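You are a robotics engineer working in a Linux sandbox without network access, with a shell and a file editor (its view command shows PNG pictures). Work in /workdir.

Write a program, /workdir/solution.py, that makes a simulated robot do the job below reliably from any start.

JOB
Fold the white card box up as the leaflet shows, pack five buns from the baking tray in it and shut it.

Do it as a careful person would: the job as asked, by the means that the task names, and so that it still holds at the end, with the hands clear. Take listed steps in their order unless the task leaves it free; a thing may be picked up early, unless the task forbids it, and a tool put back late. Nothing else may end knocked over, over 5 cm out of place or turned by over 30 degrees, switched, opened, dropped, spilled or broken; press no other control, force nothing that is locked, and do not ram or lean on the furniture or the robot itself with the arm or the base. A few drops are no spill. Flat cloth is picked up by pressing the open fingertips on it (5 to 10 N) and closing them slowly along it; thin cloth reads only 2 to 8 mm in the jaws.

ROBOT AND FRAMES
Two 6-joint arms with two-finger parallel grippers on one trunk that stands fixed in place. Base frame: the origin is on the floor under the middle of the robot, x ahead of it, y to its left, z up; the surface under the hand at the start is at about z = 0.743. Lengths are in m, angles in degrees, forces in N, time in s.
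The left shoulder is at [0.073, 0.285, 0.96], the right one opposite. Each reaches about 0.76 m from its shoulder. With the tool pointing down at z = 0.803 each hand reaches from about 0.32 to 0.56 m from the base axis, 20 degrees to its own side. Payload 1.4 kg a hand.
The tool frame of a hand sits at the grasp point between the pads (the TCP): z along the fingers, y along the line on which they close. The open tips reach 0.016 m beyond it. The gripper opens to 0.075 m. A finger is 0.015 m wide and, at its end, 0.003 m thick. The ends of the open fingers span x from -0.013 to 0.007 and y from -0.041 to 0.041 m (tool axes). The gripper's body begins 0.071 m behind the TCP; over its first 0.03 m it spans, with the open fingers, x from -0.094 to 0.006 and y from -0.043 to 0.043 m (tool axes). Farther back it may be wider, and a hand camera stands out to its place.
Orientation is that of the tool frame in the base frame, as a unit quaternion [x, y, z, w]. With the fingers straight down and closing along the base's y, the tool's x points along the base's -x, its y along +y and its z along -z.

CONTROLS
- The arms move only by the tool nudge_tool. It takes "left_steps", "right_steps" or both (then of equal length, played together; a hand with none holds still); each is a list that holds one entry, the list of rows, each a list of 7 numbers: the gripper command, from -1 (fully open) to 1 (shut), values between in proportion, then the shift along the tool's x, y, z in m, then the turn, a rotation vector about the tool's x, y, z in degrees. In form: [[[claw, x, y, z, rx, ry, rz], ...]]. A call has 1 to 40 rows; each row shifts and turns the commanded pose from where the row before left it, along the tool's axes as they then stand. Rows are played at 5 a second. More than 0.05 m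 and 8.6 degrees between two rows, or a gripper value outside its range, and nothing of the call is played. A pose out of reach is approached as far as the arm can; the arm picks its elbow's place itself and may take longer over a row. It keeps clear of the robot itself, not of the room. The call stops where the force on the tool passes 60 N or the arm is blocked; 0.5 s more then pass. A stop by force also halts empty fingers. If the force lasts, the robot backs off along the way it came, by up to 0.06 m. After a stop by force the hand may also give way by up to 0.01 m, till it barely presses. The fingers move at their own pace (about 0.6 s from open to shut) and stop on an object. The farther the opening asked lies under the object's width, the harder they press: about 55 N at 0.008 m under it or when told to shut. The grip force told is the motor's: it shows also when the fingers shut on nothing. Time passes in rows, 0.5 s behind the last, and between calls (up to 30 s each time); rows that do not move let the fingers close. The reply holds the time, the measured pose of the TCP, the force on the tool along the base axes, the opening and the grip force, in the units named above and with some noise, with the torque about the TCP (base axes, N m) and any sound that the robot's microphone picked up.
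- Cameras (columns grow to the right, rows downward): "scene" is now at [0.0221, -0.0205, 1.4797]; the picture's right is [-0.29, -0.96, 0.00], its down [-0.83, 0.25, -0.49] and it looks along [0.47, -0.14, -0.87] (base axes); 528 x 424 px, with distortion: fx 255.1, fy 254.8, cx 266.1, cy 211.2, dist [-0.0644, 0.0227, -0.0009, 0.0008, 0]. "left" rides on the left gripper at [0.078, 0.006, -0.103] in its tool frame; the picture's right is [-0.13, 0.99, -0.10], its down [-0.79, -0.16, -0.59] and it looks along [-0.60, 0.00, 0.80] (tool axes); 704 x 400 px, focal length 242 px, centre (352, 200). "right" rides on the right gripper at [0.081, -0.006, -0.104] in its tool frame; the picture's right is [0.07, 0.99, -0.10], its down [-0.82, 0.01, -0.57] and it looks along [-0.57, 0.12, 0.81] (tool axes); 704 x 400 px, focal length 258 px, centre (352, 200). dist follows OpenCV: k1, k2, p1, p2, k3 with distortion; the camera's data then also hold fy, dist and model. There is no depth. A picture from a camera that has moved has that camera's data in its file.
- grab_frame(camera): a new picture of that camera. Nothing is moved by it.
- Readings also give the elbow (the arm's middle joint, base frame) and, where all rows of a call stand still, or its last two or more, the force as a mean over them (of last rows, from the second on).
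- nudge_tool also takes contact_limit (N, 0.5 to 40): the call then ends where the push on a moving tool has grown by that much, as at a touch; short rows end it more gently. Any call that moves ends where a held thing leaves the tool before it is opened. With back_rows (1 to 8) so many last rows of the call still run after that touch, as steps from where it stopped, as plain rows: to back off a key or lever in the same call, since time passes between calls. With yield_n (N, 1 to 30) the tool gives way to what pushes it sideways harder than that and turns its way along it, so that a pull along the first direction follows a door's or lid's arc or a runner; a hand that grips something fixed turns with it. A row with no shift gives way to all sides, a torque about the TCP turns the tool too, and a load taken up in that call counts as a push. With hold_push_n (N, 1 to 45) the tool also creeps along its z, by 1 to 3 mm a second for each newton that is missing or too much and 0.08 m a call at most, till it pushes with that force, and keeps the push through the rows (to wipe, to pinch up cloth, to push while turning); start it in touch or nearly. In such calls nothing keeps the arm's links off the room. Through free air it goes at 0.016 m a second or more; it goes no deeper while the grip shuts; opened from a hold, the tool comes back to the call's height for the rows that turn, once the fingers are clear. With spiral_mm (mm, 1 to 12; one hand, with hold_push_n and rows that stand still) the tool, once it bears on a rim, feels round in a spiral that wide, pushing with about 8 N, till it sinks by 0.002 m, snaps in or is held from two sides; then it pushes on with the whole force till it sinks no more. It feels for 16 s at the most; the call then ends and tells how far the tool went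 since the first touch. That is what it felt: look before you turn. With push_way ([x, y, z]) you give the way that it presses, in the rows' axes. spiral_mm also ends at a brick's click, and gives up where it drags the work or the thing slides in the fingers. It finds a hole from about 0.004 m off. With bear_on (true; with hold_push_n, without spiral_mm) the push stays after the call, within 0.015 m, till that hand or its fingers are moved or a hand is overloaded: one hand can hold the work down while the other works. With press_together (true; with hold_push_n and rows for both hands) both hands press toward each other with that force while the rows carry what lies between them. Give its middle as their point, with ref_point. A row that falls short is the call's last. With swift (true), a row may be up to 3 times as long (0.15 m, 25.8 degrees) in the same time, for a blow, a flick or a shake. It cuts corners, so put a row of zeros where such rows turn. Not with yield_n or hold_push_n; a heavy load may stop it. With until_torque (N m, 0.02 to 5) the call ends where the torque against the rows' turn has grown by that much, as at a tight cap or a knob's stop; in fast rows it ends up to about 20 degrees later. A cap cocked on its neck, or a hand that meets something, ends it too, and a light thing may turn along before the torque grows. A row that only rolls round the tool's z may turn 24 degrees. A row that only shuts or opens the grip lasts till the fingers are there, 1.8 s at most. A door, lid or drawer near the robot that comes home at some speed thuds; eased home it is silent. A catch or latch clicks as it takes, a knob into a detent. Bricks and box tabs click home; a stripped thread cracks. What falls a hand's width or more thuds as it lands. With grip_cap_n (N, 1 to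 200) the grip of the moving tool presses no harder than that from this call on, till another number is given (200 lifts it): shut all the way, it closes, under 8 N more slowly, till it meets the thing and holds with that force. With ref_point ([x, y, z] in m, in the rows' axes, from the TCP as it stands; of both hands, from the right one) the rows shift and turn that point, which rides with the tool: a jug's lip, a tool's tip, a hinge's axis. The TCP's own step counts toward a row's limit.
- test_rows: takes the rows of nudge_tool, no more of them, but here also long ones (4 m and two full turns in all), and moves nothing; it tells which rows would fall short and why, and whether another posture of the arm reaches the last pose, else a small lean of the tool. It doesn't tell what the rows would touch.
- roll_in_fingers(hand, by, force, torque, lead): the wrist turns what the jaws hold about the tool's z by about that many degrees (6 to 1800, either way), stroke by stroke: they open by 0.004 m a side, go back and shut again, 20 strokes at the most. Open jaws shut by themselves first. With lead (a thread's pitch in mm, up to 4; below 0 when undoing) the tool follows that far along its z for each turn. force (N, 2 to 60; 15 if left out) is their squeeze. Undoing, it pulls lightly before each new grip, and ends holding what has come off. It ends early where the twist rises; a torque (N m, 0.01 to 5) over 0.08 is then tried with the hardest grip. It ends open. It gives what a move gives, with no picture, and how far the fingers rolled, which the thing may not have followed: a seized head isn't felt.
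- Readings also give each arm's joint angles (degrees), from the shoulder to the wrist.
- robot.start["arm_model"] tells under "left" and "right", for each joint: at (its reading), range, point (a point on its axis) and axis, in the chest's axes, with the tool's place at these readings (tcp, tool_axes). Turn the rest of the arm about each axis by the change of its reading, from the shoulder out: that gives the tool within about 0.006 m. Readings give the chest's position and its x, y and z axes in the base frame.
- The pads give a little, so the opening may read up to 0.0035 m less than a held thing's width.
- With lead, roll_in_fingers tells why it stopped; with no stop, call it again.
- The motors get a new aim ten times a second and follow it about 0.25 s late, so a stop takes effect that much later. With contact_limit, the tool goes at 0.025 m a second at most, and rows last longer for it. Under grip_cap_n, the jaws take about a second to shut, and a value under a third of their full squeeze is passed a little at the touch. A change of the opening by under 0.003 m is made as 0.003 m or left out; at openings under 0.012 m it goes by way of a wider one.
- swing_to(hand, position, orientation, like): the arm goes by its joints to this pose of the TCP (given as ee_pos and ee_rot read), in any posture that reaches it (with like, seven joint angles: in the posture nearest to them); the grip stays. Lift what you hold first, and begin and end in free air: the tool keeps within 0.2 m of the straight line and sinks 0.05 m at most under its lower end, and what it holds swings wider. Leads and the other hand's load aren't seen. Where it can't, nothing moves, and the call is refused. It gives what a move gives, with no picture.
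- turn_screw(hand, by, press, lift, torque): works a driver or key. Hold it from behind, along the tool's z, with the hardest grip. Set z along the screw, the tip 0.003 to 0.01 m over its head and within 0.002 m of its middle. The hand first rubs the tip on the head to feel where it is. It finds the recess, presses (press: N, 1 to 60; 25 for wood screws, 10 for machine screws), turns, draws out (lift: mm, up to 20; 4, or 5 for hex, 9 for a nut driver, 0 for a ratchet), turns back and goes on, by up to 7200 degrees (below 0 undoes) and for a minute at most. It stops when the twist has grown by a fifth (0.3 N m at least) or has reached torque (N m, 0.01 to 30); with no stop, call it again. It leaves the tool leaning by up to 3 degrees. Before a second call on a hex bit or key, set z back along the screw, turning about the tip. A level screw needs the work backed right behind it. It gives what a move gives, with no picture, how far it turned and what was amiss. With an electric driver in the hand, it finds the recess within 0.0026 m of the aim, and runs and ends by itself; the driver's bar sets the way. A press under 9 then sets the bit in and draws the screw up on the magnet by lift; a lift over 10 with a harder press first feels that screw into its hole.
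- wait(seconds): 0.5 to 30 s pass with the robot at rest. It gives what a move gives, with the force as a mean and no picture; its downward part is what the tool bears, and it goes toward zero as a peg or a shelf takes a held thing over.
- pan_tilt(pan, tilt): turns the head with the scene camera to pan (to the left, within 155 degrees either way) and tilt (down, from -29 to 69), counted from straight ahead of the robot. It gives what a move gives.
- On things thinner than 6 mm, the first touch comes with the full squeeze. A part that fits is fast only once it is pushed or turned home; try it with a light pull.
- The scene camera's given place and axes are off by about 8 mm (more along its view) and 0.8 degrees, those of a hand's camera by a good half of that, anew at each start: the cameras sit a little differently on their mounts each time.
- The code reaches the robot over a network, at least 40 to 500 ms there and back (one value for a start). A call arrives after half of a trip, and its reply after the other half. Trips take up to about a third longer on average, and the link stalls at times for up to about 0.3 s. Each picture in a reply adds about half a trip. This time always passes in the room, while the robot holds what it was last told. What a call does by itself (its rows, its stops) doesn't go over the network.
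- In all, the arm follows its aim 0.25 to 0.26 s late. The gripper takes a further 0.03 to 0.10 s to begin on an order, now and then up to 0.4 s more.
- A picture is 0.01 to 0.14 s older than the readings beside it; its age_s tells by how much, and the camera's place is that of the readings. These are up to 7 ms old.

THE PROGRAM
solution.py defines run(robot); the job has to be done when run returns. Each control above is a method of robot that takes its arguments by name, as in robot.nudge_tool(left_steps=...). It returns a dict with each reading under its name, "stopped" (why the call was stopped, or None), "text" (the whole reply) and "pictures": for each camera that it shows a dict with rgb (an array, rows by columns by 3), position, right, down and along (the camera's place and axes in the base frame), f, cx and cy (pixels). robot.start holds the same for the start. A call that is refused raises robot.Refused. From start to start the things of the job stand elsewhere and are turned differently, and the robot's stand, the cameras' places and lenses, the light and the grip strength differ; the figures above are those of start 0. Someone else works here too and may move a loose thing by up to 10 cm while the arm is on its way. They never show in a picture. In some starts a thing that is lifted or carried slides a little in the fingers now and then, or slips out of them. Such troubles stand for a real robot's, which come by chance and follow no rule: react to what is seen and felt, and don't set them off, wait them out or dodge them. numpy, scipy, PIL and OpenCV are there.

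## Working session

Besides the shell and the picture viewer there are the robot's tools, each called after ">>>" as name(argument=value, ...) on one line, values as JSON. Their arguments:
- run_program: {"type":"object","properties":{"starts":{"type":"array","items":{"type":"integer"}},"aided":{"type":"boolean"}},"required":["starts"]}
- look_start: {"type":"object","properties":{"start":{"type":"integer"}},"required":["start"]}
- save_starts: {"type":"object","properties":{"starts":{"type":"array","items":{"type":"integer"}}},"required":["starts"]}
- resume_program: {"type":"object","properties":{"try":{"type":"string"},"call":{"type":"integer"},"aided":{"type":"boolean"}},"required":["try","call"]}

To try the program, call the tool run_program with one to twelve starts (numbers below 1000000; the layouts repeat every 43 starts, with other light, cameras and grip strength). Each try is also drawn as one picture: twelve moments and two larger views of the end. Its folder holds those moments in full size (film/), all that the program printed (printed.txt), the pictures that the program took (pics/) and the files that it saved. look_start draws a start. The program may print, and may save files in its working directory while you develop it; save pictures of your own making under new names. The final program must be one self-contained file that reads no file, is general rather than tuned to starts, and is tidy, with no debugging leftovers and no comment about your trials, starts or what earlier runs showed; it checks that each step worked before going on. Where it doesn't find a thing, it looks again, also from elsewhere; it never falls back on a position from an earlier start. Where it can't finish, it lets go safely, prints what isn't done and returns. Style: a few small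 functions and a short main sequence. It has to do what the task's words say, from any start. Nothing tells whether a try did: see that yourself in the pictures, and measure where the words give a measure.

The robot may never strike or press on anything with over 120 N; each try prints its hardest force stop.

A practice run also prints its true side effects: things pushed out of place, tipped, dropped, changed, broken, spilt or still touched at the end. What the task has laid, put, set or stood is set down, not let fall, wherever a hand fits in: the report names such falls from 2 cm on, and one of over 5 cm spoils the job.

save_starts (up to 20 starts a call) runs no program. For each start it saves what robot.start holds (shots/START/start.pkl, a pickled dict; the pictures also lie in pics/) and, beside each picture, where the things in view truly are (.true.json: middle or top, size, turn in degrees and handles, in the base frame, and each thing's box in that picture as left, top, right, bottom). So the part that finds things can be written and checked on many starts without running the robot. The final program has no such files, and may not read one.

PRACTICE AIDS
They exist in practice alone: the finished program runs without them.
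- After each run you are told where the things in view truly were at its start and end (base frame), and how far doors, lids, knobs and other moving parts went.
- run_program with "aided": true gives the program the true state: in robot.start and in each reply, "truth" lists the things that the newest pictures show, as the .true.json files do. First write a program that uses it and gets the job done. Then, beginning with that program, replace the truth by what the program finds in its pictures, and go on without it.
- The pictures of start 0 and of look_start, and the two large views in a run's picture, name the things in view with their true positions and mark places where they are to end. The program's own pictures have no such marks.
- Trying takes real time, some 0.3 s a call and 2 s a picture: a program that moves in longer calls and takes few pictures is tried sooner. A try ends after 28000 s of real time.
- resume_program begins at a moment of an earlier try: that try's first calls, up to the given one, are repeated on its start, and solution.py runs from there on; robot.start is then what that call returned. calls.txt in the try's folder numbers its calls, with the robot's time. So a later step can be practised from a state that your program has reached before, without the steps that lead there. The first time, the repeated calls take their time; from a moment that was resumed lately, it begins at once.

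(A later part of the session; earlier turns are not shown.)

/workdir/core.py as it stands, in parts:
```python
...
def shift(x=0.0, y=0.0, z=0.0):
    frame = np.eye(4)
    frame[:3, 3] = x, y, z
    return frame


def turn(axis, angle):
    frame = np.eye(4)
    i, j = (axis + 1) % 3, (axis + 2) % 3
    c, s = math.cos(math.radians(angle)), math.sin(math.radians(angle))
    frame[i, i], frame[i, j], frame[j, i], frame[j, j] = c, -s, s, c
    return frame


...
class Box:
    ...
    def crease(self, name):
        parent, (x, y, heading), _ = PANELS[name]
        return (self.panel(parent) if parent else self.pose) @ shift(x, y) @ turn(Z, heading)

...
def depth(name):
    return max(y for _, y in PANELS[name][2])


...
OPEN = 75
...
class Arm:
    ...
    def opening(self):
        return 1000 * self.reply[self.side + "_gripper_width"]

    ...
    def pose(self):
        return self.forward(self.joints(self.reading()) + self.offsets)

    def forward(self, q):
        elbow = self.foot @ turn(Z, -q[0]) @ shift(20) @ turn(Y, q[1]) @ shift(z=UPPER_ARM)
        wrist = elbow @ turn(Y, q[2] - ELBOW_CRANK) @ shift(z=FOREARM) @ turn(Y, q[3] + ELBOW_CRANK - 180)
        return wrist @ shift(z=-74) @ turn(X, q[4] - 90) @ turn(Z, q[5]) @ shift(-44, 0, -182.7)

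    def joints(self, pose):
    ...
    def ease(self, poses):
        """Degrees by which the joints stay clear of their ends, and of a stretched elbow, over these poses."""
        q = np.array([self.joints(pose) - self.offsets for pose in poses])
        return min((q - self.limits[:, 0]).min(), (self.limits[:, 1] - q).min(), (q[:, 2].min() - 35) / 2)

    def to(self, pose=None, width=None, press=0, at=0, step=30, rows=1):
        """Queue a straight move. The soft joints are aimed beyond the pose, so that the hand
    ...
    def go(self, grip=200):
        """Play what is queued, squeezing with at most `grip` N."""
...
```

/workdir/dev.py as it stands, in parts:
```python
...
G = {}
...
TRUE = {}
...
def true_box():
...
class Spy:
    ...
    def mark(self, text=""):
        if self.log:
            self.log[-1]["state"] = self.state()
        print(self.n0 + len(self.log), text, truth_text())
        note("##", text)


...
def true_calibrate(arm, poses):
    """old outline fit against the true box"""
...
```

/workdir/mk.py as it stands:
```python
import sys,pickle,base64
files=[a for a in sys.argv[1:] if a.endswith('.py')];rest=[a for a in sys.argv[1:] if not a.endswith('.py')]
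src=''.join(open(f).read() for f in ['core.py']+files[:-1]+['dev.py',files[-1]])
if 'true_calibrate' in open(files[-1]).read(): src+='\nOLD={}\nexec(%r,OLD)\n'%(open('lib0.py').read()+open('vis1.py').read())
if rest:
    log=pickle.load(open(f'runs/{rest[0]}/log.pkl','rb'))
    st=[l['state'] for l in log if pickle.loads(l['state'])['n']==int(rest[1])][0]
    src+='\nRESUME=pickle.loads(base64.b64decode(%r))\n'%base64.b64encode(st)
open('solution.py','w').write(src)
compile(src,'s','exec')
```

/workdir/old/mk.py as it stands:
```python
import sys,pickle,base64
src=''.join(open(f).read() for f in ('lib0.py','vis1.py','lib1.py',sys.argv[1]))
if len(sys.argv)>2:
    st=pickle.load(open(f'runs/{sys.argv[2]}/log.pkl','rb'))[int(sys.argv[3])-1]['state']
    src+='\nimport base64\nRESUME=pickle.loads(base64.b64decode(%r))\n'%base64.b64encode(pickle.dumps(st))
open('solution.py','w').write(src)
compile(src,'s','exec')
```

View /workdir/start0/pics/000_scene.png

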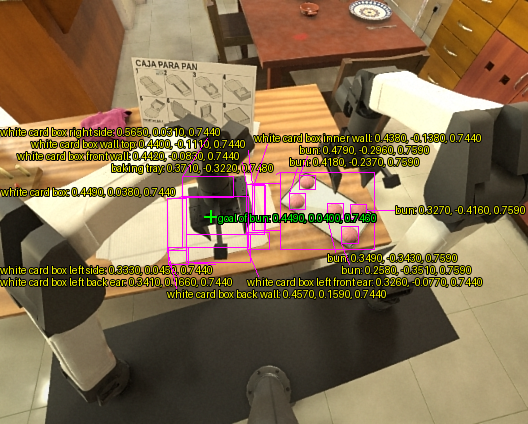

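```bash
cd /workdir && cat lib0.py vis1.py; cat shots/7/pics/000_scene.true.json | python3 -c "
import json,sys
d=json.load(sys.stdin)
for t in (d if isinstance(d,list) else d['things']): print(json.dumps(t)[:420])
"
```

```text
import pickle
import numpy as np
import cv2
from scipy.spatial.transform import Rotation as Rot


def unit(v):
    v = np.asarray(v, float)
    return v / np.linalg.norm(v)


def turn(axis, deg):
    return Rot.from_rotvec(unit(axis) * np.radians(deg)).as_matrix()


X, Y, Z = np.eye(3)
DOWN = np.diag([-1.0, 1.0, -1.0])


def cam_axes(p):
    return np.array([p["right"], p["down"], p["along"]], float).T


def cam_K(p):
    return np.array([[p["f"], 0, p["cx"]], [0, p.get("fy", p["f"]), p["cy"]], [0, 0, 1.0]]), np.array(p.get("dist", [0] * 5), float)


def project(p, pts):
    K, d = cam_K(p)
    c = (np.asarray(pts, float).reshape(-1, 3) - p["position"]) @ cam_axes(p)
    x, y = c[:, 0] / c[:, 2], c[:, 1] / c[:, 2]
    r2 = x * x + y * y
    k = 1 + d[0] * r2 + d[1] * r2 ** 2 + d[4] * r2 ** 3
    u = x * k + 2 * d[2] * x * y + d[3] * (r2 + 2 * x * x)
    v = y * k + d[2] * (r2 + 2 * y * y) + 2 * d[3] * x * y
    uv = np.c_[K[0, 0] * u + K[0, 2], K[1, 1] * v + K[1, 2]]
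    uv[c[:, 2] < 0.01] = -1e4
    return uv


def rays(p, uv):
    K, d = cam_K(p)
    n = cv2.undistortPoints(np.asarray(uv, float).reshape(-1, 1, 2), K, d).reshape(-1, 2)
    return np.c_[n, np.ones(len(n))] @ cam_axes(p).T


def on_plane(p, uv, z):
    r = rays(p, uv)
    return p["position"] + r * ((z - p["position"][2]) / r[:, 2])[:, None]


class Kin:
    def __init__(self, start, side):
        m = start["arm_model"][side]
        self.use = [0, 1, 3, 4, 5, 6]
        C = np.array(start["chest axes"]).T
        c = np.array(start["chest position"])
        self.at = np.array(m["at"])[self.use]
        self.range = np.array(m["range"])[self.use]
        self.point = np.array(m["point"])[self.use] @ C.T + c
        self.axis = np.array(m["axis"])[self.use] @ C.T
        self.axis /= np.linalg.norm(self.axis, axis=1)[:, None]
        self.tcp = C @ m["tcp"] + c
        self.R = Rot.from_matrix(C @ np.array(m["tool_axes"]).T).as_matrix()

    def fk(self, q):
        R, t = np.eye(3), np.zeros(3)
        pts, axs = [], []
        rs = Rot.from_rotvec(self.axis * np.radians(q - self.at)[:, None]).as_matrix()
        for p, a, r in zip(self.point, self.axis, rs):
            pts.append(R @ p + t)
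            axs.append(R @ a)
            t = R @ (p - r @ p) + t
            R = R @ r
        return R @ self.tcp + t, R @ self.R, np.array(pts), np.array(axs)

    def ik(self, p, R, q=None, n=60):
        q = (self.at if q is None else np.array(q, float)).copy()
        for _ in range(n):
            pp, RR, pts, axs = self.fk(q)
            e = np.r_[p - pp, 0.2 * Rot.from_matrix(R @ RR.T).as_rotvec()]
            if np.linalg.norm(e) < 1e-4:
                break
            J = np.r_[np.cross(axs, pp - pts).T, 0.2 * axs.T]
            dq = np.degrees(np.linalg.solve(J.T @ J + 1e-4 * np.eye(6), J.T @ e))
            q = np.clip(q + dq * min(1, 20 / np.abs(dq).max()), self.range[:, 0], self.range[:, 1])
        return q, np.linalg.norm(e)
from scipy.ndimage import map_coordinates
from scipy.optimize import least_squares
HALF=[(0,-198),(33,-198),(35,-201),(67,-201),(69,-198),(86,-198),(88,-152),(93,-151.6),(128,-151.6),(139,-130),(139,-93),(141,-93),(141,93),(139,93),(139,129),(128,149),(93,149),(87,152),(100,155.5),(112.5,170),(127.5,200),(127.5,305),(87,321),(87,328.6),(81,328.6),(70,369),(0,369)]
OUT=np.array(HALF+[(-x,y) for x,y in HALF[::-1][1:]],float)
CRE=[((s*91.5,-90),(s*91.5,90)) for s in(1,-1)]+[((-85,y),(85,y)) for y in (96.5,146.3,328.6)]+[((-28,-96.5),(28,-96.5))]+[((s*87,160),(s*87,315)) for s in(1,-1)]
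def samples(segs,d=5):
    P,T=[],[]
    for a,b in segs:
        a,b=np.array(a,float),np.array(b,float);L=np.linalg.norm(b-a)
        if L<10: continue
        for s in np.arange(3,L-2,d): P.append(a+(b-a)*s/L);T.append((b-a)/L)
    return np.c_[P,np.zeros(len(P))]/1000,np.c_[T,np.zeros(len(T))]
def moved(p,x,piv):
    R=Rot.from_rotvec(x[3:6]).as_matrix();q=dict(p)
    q['position']=R@(np.array(p['position'])-piv)+piv+x[:3]
    q['right'],q['down'],q['along']=(R@cam_axes(p)).T
    if len(x)>6:
        q['f']=p['f']*(1+x[6]);q['dist']=[p.get('dist',[0])[0]+x[7],0,0,0,0];q['cx']=p['cx']+x[8]*100;q['cy']=p['cy']+x[9]*100
    return q
def fit(p,B,c,ranges=(30,20,10,5,3,3),wout=1,npar=6):
    im=p['rgb'].astype(np.float32);g=cv2.GaussianBlur(im.min(2)/np.percentile(im.min(2),80),(0,0),1.0)
    dark=cv2.dilate(cv2.morphologyEx((im.max(2)<95).astype(np.uint8),cv2.MORPH_OPEN,np.ones((7,7))),np.ones((11,11)))
    g2=cv2.GaussianBlur(g,(0,0),2)
    Po,To=samples(zip(OUT[:-1],OUT[1:]));Pc,Tc=samples(CRE)
    Pw=np.r_[Po,Pc]@B.T+c;Tw=np.r_[To,Tc]@B.T;isc=np.arange(len(Pw))>=len(Po)
    for rg in ranges:
        uv=project(p,Pw);t=project(p,Pw+Tw*1e-3)-uv;t/=np.linalg.norm(t,axis=1)[:,None]+1e-9
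        n=np.c_[-t[:,1],t[:,0]]
        s=np.arange(-rg-6,rg+6.1,0.5);xy=uv[:,None]+n[:,None]*s[None,:,None]
        v=map_coordinates(g,[xy[...,1],xy[...,0]],order=1,cval=np.nan);v2=map_coordinates(g2,[xy[...,1],xy[...,0]],order=1,cval=np.nan)
        m=map_coordinates(dark,[xy[...,1],xy[...,0]],order=0,cval=1)
        sc=np.where(isc[:,None],5*(v2[:,:-24]+v2[:,24:]-2*v2[:,12:-12]),v[:,10:-14]-v[:,14:-10]);sc=np.nan_to_num(sc)*(m[:,12:-12]==0)
        k=sc.argmax(1);ok=(sc.max(1)>0.12)&(k>0)&(k<sc.shape[1]-1)
        if rg>10: ok&=~isc
        kk=np.clip(k,1,sc.shape[1]-2);i=np.arange(len(k));a,b,d=sc[i,kk-1],sc[i,kk],sc[i,kk+1]
        tgt=uv+n*(s[12:-12][k]+np.clip(0.25*(a-d)/(a-2*b+d-1e-9),-.5,.5))[:,None]
        piv=Pw[ok].mean(0)
        w=np.where(isc,1,wout if rg<10 else 1)[ok]
        f=lambda x:w*((project(moved(p,x,piv),Pw[ok])-tgt[ok])*n[ok]).sum(1)
        r=least_squares(f,np.zeros(6 if rg>5 else npar),loss='cauchy',f_scale=max(0.7,rg/6),x_scale=0.01)
        p=moved(p,r.x,piv)
    p['info']=r.jac.T@r.jac;p['piv']=piv
    return p,ok.sum(),np.median(abs(r.fun))
def tips(p,c,R):
    P=np.array([[0.007,-0.039,0.016],[0.007,0.039,0.016]])@R.T+c
    uv=project(p,P);back=project(p,P+R@[-0.003,0,-0.01]);out=[]
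    for a,b in zip(uv,back):
        d=unit(a-b);S=4
        im=cv2.resize(cv2.getRectSubPix(p['rgb'].max(2),(71,71),tuple(a)),None,fx=S,fy=S,interpolation=cv2.INTER_CUBIC)
        lo=np.percentile(im,8);hi=np.percentile(im,55)
        n,lab,st,_=cv2.connectedComponentsWithStats(cv2.morphologyEx((im<(lo+hi)/2).astype(np.uint8),cv2.MORPH_OPEN,cv2.getStructuringElement(cv2.MORPH_ELLIPSE,(15,15))))
        k=np.bincount(lab[-1][lab[-1]>0]).argmax()
        v,u=np.nonzero(lab==k);q=(np.c_[u,v]+0.5)/S-0.5-35+a;h=q@d
        top=q[h>h.max()-2].mean(0);out.append(top+d*(h.max()-top@d))
    f=lambda x:(project(dict(p,position=p['position']+R@x),P)-out).ravel()
    r=least_squares(f,np.zeros(3),x_scale=0.01)
    return r.x,r.fun
def half(p): return dict(p,cx=p['cx']-0.5,cy=p['cy']-0.5,position=np.array(p['position']))
{"name": "white card box", "centre": [0.414, 0.245, 0.733], "size": [0.183, 0.193, 0.003], "yaw": -1.0, "tilt": 0, "foot_top_z": [0.731, 0.734], "box": [123, 225, 188, 283]}
{"name": "bun", "centre": [0.472, -0.262, 0.748], "size": [0.052, 0.055, 0.026], "yaw": 77.0, "tilt": 0, "foot_top_z": [0.735, 0.761], "box": [302, 214, 314, 229]}
{"name": "white card box inside", "top": [0.414, 0.246, 0.734], "size": [0.156, 0.156], "yaw": -1.0}
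{"name": "bun", "centre": [0.467, -0.172, 0.748], "size": [0.052, 0.055, 0.026], "yaw": -101.0, "tilt": 0, "foot_top_z": [0.735, 0.761], "box": [272, 218, 288, 233]}
{"name": "bun", "centre": [0.406, -0.224, 0.748], "size": [0.052, 0.055, 0.026], "yaw": 42.0, "tilt": 0, "foot_top_z": [0.735, 0.761], "box": [290, 231, 307, 248]}
{"name": "bun", "centre": [0.528, -0.089, 0.748], "size": [0.052, 0.055, 0.026], "yaw": -33.0, "tilt": 0, "foot_top_z": [0.735, 0.761], "box": [246, 206, 262, 219]}
{"name": "bun", "centre": [0.431, -0.041, 0.748], "size": [0.052, 0.055, 0.026], "yaw": 81.0, "tilt": 0, "foot_top_z": [0.735, 0.761], "box": [234, 229, 252, 246]}
{"name": "white card box front wall", "centre": [0.412, 0.123, 0.733], "moves": "turns", "axis": [-1.0, 0.01, 0.0], "pivot": [0.413, 0.148, 0.733], "now": -0.0, "shut_open": [90.0, 0.0], "box": [185, 225, 203, 277]}
{"name": "white card box left front ear", "centre": [0.296, 0.124, 0.733], "handles": [[0.306, 0.101, 0.733]], "moves": "turns", "axis": [-1.0, 0.01, 0.0], "pivot": [0.296, 0.153, 0.733], "now": -0.0, "shut_open": [90.0, 0.0], "box": [184, 275, 205, 292]}
{"name": "white card box wall top", "centre": [0.412, 0.096, 0.733], "moves": "turns", "axis": [-1.0, 0.01, 0.0], "pivot": [0.412, 0.099, 0.733], "now": -0.0, "shut_open": [90.0, 0.0], "box": [201, 225, 204, 275]}
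{"name": "baking tray", "centre": [0.461, -0.153, 0.736], "size": [0.171, 0.273, 0.01], "yaw": -12.0, "tilt": 0, "foot_top_z": [0.731, 0.741], "box": [232, 205, 316, 254]}
{"name": "white card box inner wall", "centre": [0.412, 0.068, 0.733], "handles": [[0.411, 0.052, 0.733]], "moves": "turns", "axis": [-1.0, 0.01, 0.0], "pivot": [0.412, 0.092, 0.733], "now": 0.0, "shut_open": [90.0, 0.0], "box": [203, 225, 220, 274]}
{"name": "white card box left side", "centre": [0.297, 0.246, 0.733], "moves": "turns", "axis": [0.01, 1.0, 0.0], "pivot": [0.322, 0.246, 0.733], "now": 0.0, "shut_open": [90.0, 0.0], "box": [122, 275, 185, 299]}
{"name": "white card box right front ear", "centre": [0.528, 0.121, 0.733], "handles": [[0.524, 0.098, 0.733]], "moves": "turns", "axis": [-1.0, 0.01, 0.0], "pivot": [0.529, 0.15, 0.733], "now": -0.0, "shut_open": [90.0, 0.0], "box": [187, 214, 204, 226]}
{"name": "white card box right side", "centre": [0.53, 0.243, 0.733], "moves": "turns", "axis": [-0.01, -1.0, 0.0], "pivot": [0.505, 0.244, 0.733], "now": 0.0, "shut_open": [90.0, 0.0], "box": [133, 215, 187, 230]}
{"name": "white card box back wall", "centre": [0.415, 0.366, 0.733], "moves": "turns", "axis": [1.0, -0.01, 0.0], "pivot": [0.415, 0.341, 0.733], "now": -0.0, "shut_open": [90.0, 0.0], "box": [107, 230, 133, 283]}
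```

View /workdir/runs/019_start1/film.png

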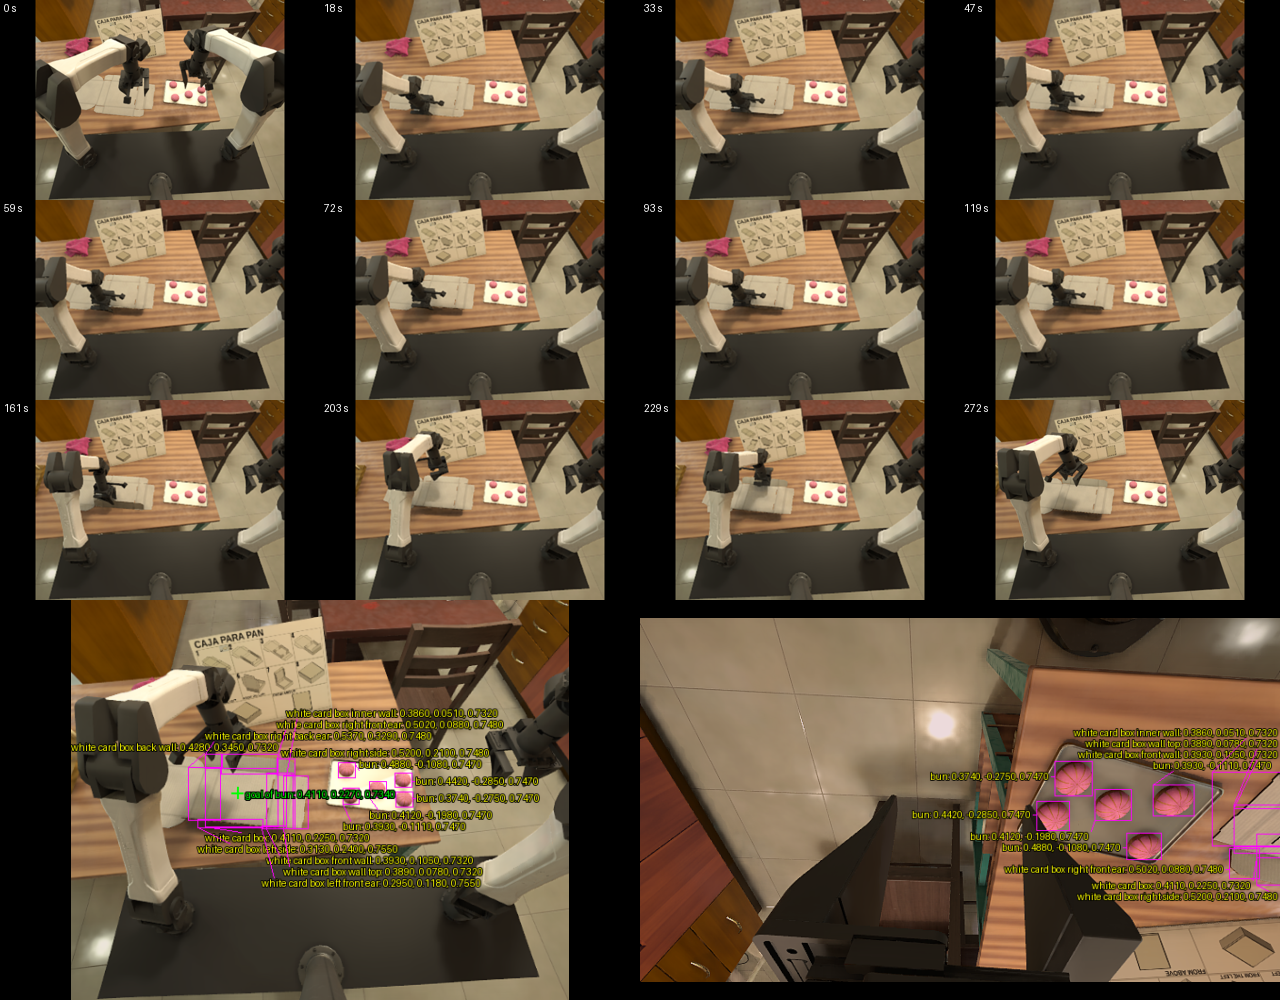

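View /workdir/runs/019_start1/pics/079_left.png

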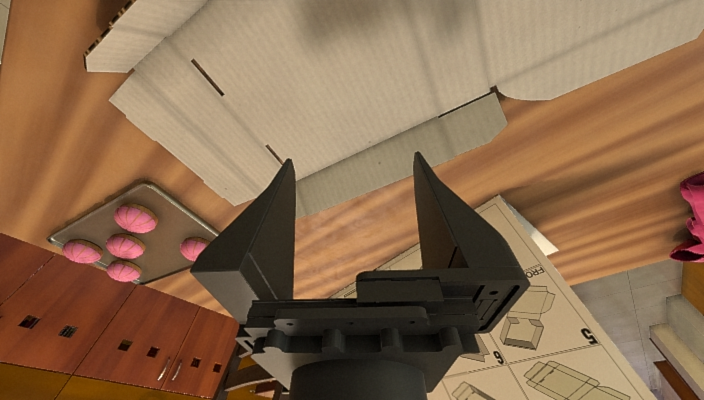

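```bash
cd /workdir && ls v old; python3 - <<'E'
import pickle
log=pickle.load(open('runs/019_start7/log.pkl','rb'))
for l in log[5:]:
    print(l['text'][:900]);print('--')
print(pickle.load(open('shots/7/start.pkl','rb'))['arm_model'])
E
```

```text
old:
cal.pkl
cal1.py
cal2.py
e1.py
e2.py
e3.py
e4.py
e5.py
e6.py
e7.py
lib1.py
mk.py
reach.py

v:
a.png
m0.png
m1.png
t: 17.0
left_ee_pos: [0.297, 0.2811, 0.7431]
left_ee_rot: [-0.698, 0.716, 0.015, 0.01]
left_force: [0.7, -0.3, 25.8]
left_ft_torque: [-0.23, -0.83, 0.11]
left_gripper_width: 0.0695
left_grasp_force: 12.7
left_joint angles: [-4.6, 21.7, 0.0, 143.0, 15.6, 92.1, 83.9]
left_elbow: [0.177, 0.3091, 1.2051]
right_ee_pos: [0.2979, -0.4494, 0.9671]
right_ee_rot: [0.001, 1.0, -0.005, -0.001]
right_force: [-1.0, 0.4, -1.7]
right_ft_torque: [-0.04, -0.02, -0.06]
right_gripper_width: 0.075
right_grasp_force: 0.0
right_joint angles: [-27.6, 10.2, 0.0, 96.4, 73.3, 90.6, -27.6]
right_elbow: [0.1188, -0.3311, 1.22]
left joints allow a turn about the tool's z of: [190.0, -20.0]
chest position: [-0.0003, -0.0001, 0.9599]
chest axes: [[1.0, 0.0, 0.0003], [0.0, 1.0, 0.0002], [-0.0003, -0.0002, 1.0]]
head pan, tilt: [-5.8, 54.9]
--
t: 19.0
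left_ee_pos: [0.3224, 0.2813, 0.7635]
left_ee_rot: [-0.667, 0.688, 0.211, -0.194]
left_force: [-3.1, 0.6, 21.3]
left_ft_torque: [-0.03, -0.57, 0.0]
left_gripper_width: 0.0626
left_grasp_force: 8.9
left_joint angles: [-3.3, 47.2, 0.0, 100.2, 65.7, 93.5, 86.0]
left_elbow: [0.2729, 0.3119, 1.1391]
right_ee_pos: [0.2979, -0.4494, 0.9671]
right_ee_rot: [0.001, 1.0, -0.005, -0.001]
right_force: [-1.1, 0.1, -0.4]
right_ft_torque: [-0.05, -0.03, -0.03]
right_gripper_width: 0.075
right_grasp_force: 0.1
right_joint angles: [-27.6, 10.2, 0.0, 96.4, 73.3, 90.6, -27.6]
right_elbow: [0.1188, -0.3311, 1.22]
left joints allow a turn about the tool's z of: [210.0, -20.0]
chest position: [-0.0002, -0.0001, 0.9599]
chest axes: [[1.0, 0.0, 0.0003], [0.0, 1.0, 0.0002], [-0.0003, -0.0002, 1.0]]
head pan, tilt: [-5.8, 54.9]
--
t: 21.4
left_ee_pos: [0.3071, 0.2804, 0.7616]
left_ee_rot: [-0.695, 0.715, 0.059, -0.037]
left_force: [1.2, -0.1, -1.1]
left_ft_torque: [-0.02, 0.02, 0.0]
left_gripper_width: 0.075
left_grasp_force: 0.1
left_joint angles: [-4.0, 24.0, 0.0, 132.2, 31.4, 92.5, 84.6]
left_elbow: [0.1868, 0.309, 1.2009]
right_ee_pos: [0.2979, -0.4494, 0.9671]
right_ee_rot: [0.001, 1.0, -0.005, -0.001]
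right_force: [-0.3, 0.6, -0.4]
right_ft_torque: [-0.06, 0.02, 0.0]
right_gripper_width: 0.075
right_grasp_force: 0.2
right_joint angles: [-27.6, 10.2, 0.0, 96.4, 73.3, 90.6, -27.6]
right_elbow: [0.1188, -0.3311, 1.22]
left joints allow a turn about the tool's z of: [220.0, -30.0]
chest position: [0.0, 0.0001, 0.9599]
chest axes: [[1.0, 0.0, 0.0], [0.0, 1.0, 0.0], [0.0, 0.0, 1.0]]
head pan, tilt: [-5.8, 54.9]
--
t: 23.5
left_ee_pos: [0.3062, 0.2805, 0.7486]
left_ee_rot: [-0.699, 0.715, 0.021, 0.001]
left_force: [-0.6, 0.0, 0.0]
left_ft_torque: [0.01, -0.01, 0.0]
left_gripper_width: 0.075
left_grasp_force: 0.1
left_joint angles: [-4.4, 22.4, 0.0, 139.4, 19.6, 91.9, 84.3]
left_elbow: [0.1799, 0.3093, 1.2041]
right_ee_pos: [0.298, -0.4497, 0.9672]
right_ee_rot: [0.0, 1.0, -0.007, -0.002]
right_force: [0.0, 0.7, 0.2]
right_ft_torque: [-0.02, 0.0, 0.0]
right_gripper_width: 0.075
right_grasp_force: 0.1
right_joint angles: [-27.6, 10.2, 0.0, 96.4, 73.2, 90.8, -27.5]
right_elbow: [0.1188, -0.3311, 1.22]
left joints allow a turn about the tool's z of: [220.0, -30.0]
chest position: [0.0, 0.0001, 0.9599]
chest axes: [[1.0, 0.0, 0.0], [0.0, 1.0, 0.0], [0.0, 0.0, 1.0]]
head pan, tilt: [-5.8, 54.9]
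stops so far: 1, the hardest at 60 N
stopped in row 8 (left hand): the force on the tool passed its limit at 60
--
{'left': {'at': [22.87, 23.83, 0.0, 84.1, 72.33, 89.65, 22.88], 'range': [[-148.0, 173.0], [-88.0, 118.0], [0.0, 0.0], [2.0, 175.0], [-88.0, 88.0], [2.0, 178.0], [-118.0, 118.0]], 'point': [[0.06, 0.3, -0.0409], [0.0784, 0.2922, 0.0], [0.0784, 0.2922, 0.0], [0.1767, 0.2508, 0.2415], [0.4085, 0.153, 0.2232], [0.4446, 0.1378, 0.149], [0.408, 0.153, 0.1139]], 'axis': [[0.0, 0.0, -1.0], [0.3886, 0.9214, 0.0], [0.0, 0.0, 0.0], [0.3886, 0.9214, 0.0], [0.3886, 0.9214, 0.0], [0.9214, -0.3886, -0.0044], [0.0064, 0.0039, 1.0]], 'slides': [False, False, False, False, False, False, False], 'tcp': [0.3631, 0.1525, -0.0168], 'tool_axes': [[-1.0, -0.0002, 0.0064], [-0.0003, 1.0, -0.0039], [-0.0064, -0.0039, -1.0]]}, 'right': {'at': [23.99, 25.52, 0.0, 81.68, 72.81, 89.78, 24.01], 'range': [[-148.0, 173.0], [-88.0, 118.0], [0.0, 0.0], [2.0, 175.0], [-88.0, 88.0], [2.0, 178.0], [-118.0, 118.0]], 'point': [[0.06, -0.3, -0.0409], [0.0783, -0.2918, 0.0], [0.0783, -0.2918, 0.0], [0.1822, -0.2456, 0.2382], [0.4122, -0.1432, 0.2231], [0.4483, -0.1272, 0.1491], [0.4122, -0.1431, 0.1138]], 'axis': [[0.0, 0.0, 1.0], [-0.4066, 0.9136, 0.0], [0.0, 0.0, 0.0], [-0.4066, 0.9136, 0.0], [-0.4066, 0.9136, 0.0], [-0.9136, -0.4066, 0.0001], [-0.0016, 0.0035, -1.0]], 'slides': [False, False, False, False, False, False, False], 'tcp': [0.3679, -0.1427, -0.0171], 'tool_axes': [[-1.0, 0.0004, 0.0016], [0.0004, 1.0, 0.0035], [-0.0016, 0.0035, -1.0]]}}
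```

```bash
cd /workdir && python3 - <<'E'
import pickle
log=pickle.load(open('runs/019_start7/log.pkl','rb'))
print(log[8]['text'][780:])
E
cat runs/019_start7/printed.txt | tail -20; cat runs/019_start7/calls.txt | cut -c1-400 | tail -3
```

```text
8, 54.9]
stops so far: 1, the hardest at 60 N
stopped in row 8 (left hand): the force on the tool passed its limit at 60 N (the readings are from after the stop); the commanded pose is now the measured one
8 left side from 0 a 20 w 70 63/66 peak 49/45 box 413 245 733 -1 Ls20
Traceback (most recent call last):
  File "solution.py", line 368, in run
    main(spy, G["left"], G["right"])
    ~~~~^^^^^^^^^^^^^^^^^^^^^^^^^^^^
  File "solution.py", line 400, in main
    way = overfold(L, "left side", 30, 130, 32)
  File "solution.py", line 270, in overfold
    if lever(arm, box, name, along, way, goal, most if box.angles[name] < 50 else 22, cont=k) > goal - 3:
       ~~~~~^^^^^^^^^^^^^^^^^^^^^^^^^^^^^^^^^^^^^^^^^^^^^^^^^^^^^^^^^^^^^^^^^^^^^^^^^^^^^^^^^
  File "solution.py", line 241, in lever
    arm.go(11)
    ~~~~~~^^^^
  File "solution.py", line 194, in go
    raise Failed(f"the {self.side} arm was stopped on its way")
<run_path>.Failed: the left arm was stopped on its way

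7 19.0 s nudge_tool
8 21.4 s nudge_tool
9 23.5 s nudge_tool
```

View /workdir/runs/019_start7/film.png

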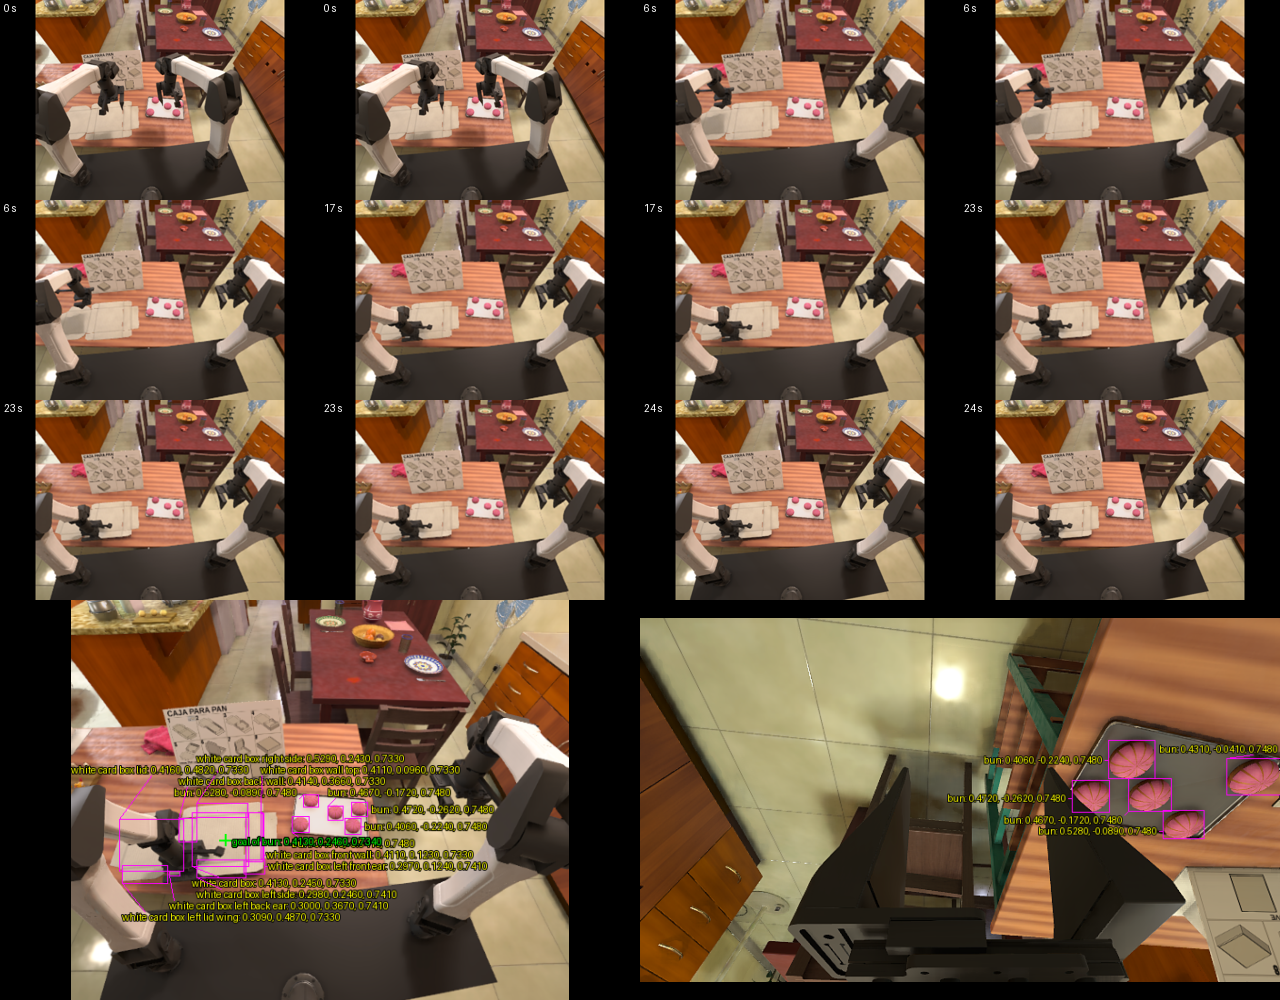

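```bash
cd /workdir && cat > fold1.py <<'E'


def sin(angle):
    return math.sin(math.radians(angle))


def cos(angle):
    return math.cos(math.radians(angle))


def stance(spot, tilt, width):
    """The hand with one tip planted on a spot, tilted about that tip."""
    return spot @ turn(X, tilt) @ shift(0, width / 2)


def best_way(arm, poses, leans=(0,), rolls=(0, 180)):
    ways = [turn(Y, lean) @ turn(Z, roll) for lean in leans for roll in rolls]
    return max(ways, key=lambda way: min(8, arm.ease([pose @ way for pose in poses])))


def travel(arm, pose, width=OPEN, height=100):
    top = G["box"].pose[2, 3] + height
    arm.to(shift(z=max(0, top - arm.aim[2, 3])) @ arm.aim)
    over = shift(z=max(0, top - pose[2, 3])) @ pose
    a, b = arm.joints(arm.aim), arm.joints(over)
    for part in np.linspace(0, 1, 2 + int(abs(b - a).max() / 8))[1:]:
        arm.to(arm.forward(a + part * (b - a)), width, step=45)
    return arm.to(pose)


def drag(arm, box, goal):
    spots = [shift(x, y, 1.5) @ turn(Z, roll) for y in (50, 0, 120, -50, 200) for x in (0, -45, 45) for roll in (0, -90)]
    spot = max(spots, key=lambda s: min(8, arm.ease([p @ s @ shift(z=z) for p in (box.pose, goal) for z in (0, 60)]), ((box.pose @ s)[X, 3] - 300) / 3))
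    travel(arm, box.pose @ spot @ shift(z=12), height=60).to(box.pose @ spot, step=6).to(press=12)
    arm.to(goal @ spot, press=12, step=12, rows=6).to(press=12, rows=2).to().to(shift(z=30) @ arm.aim).go()
    arm.robot.mark("drag")


def lever(arm, box, name, along, way, goal, most, grip, first):
    reach, start = depth(name), box.angles[name]
    inside = min(70 - reach * cos(start), reach - 5)
    spot = box.crease(name) @ shift(along, -inside, 1.5)
    last = 2 + inside * sin(goal) / sin(goal - most)
    def move(tilt, width, claw, **kw):
        arm.to(stance(spot, tilt, width) @ way, claw, min(PRESS, 3500 / (30 + 240 * abs(sin(tilt)))), -way[Y, Y] * width / 2 * (0.75 if tilt < 0 else 1), **kw)
    low = -3 if start < 6 else 0
    travel(arm, stance(spot, low, OPEN) @ shift(z=10) @ way, height=80 if first else 10)
    arm.to(stance(spot, low, OPEN) @ way, step=6)
    move(low, OPEN, OPEN)
    move(low, 70, last, rows=3)
    arm.go(grip)
    w0 = arm.opening()
    for tilt in list(np.linspace(0, most, 2 + most // 4)):
        slant = math.degrees(math.asin(min(1, sin(start) + 0.9 * inside * sin(tilt) / reach)))
        width = inside * cos(tilt) + reach * cos(slant)
        move(tilt, width, last)
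    move(tilt, width, last, rows=3)
    arm.go(grip)
    text = f"{name} from {start:.0f} a {inside:.0f} w {w0:.0f} {arm.opening():.0f}/{width:.0f}/{last:.0f} peak {TRUE[name]['now']:.0f}/{tilt + slant:.0f}"
    width = arm.opening()
    move(tilt, width, last, rows=2)
    move(tilt, width, last, rows=12)
    arm.go(grip)
    text += f" held {TRUE[name]['now']:.0f} {arm.opening():.0f}"
    peak = TRUE[name]['now']
    for part in (0.25, 0.5, 0.75, 1):
        w = width + (OPEN - width) * min(1, 1.5 * part)
        move(tilt * (1 - part * 0.8), w, w)
    arm.to().to(shift(z=10) @ arm.aim).go()
    arm.robot.mark(text)
    return peak


def overfold(arm, name, along, goal, most, grips):
    box = true_box()
    spot = box.crease(name) @ shift(along, -30, 1.5)
    way = best_way(arm, [stance(spot, -3, OPEN), stance(spot, 0, OPEN) @ shift(z=80), stance(spot, most, OPEN), stance(spot, most, 20)], (0, 10, -10, 20, -20))
    for k in range(6):
        G["box"] = box = true_box()
        if lever(arm, box, name, along, way, goal, most, grips[box.angles[name] > 10], k == 0) > goal - 12:
            return way
E
cat > e11.py <<'E'


PRESS = 24


def main(robot, L, R):
    G["box"] = box = true_box()
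    grip = {414: 7, 416: 9, 439: 11, 441: 5.5}.get(round(box.pose[0, 3]), 8)
    print("grip", grip)
    R.to(shift(300, -450, 950)).go()
    true_calibrate(L, [box.pose @ shift(70, 150, 110) @ turn(Z, -90), box.pose @ shift(-30, 30, 110) @ turn(Z, -20)])
    drag(L, box, shift(427, max(200, box.pose[1, 3]), box.pose[2, 3]))
    overfold(L, "left side", 30, 140, 33, (11, grip))
    overfold(L, "right side", -30, 140, 33, (11, grip))
    travel(L, box.pose @ shift(0, 30, 130) @ turn(Z, -25)).go()
    robot.grab_frame(camera="left")
    robot.mark()
E
python3 mk.py fold1.py e11.py
```

```text
(no output)
```

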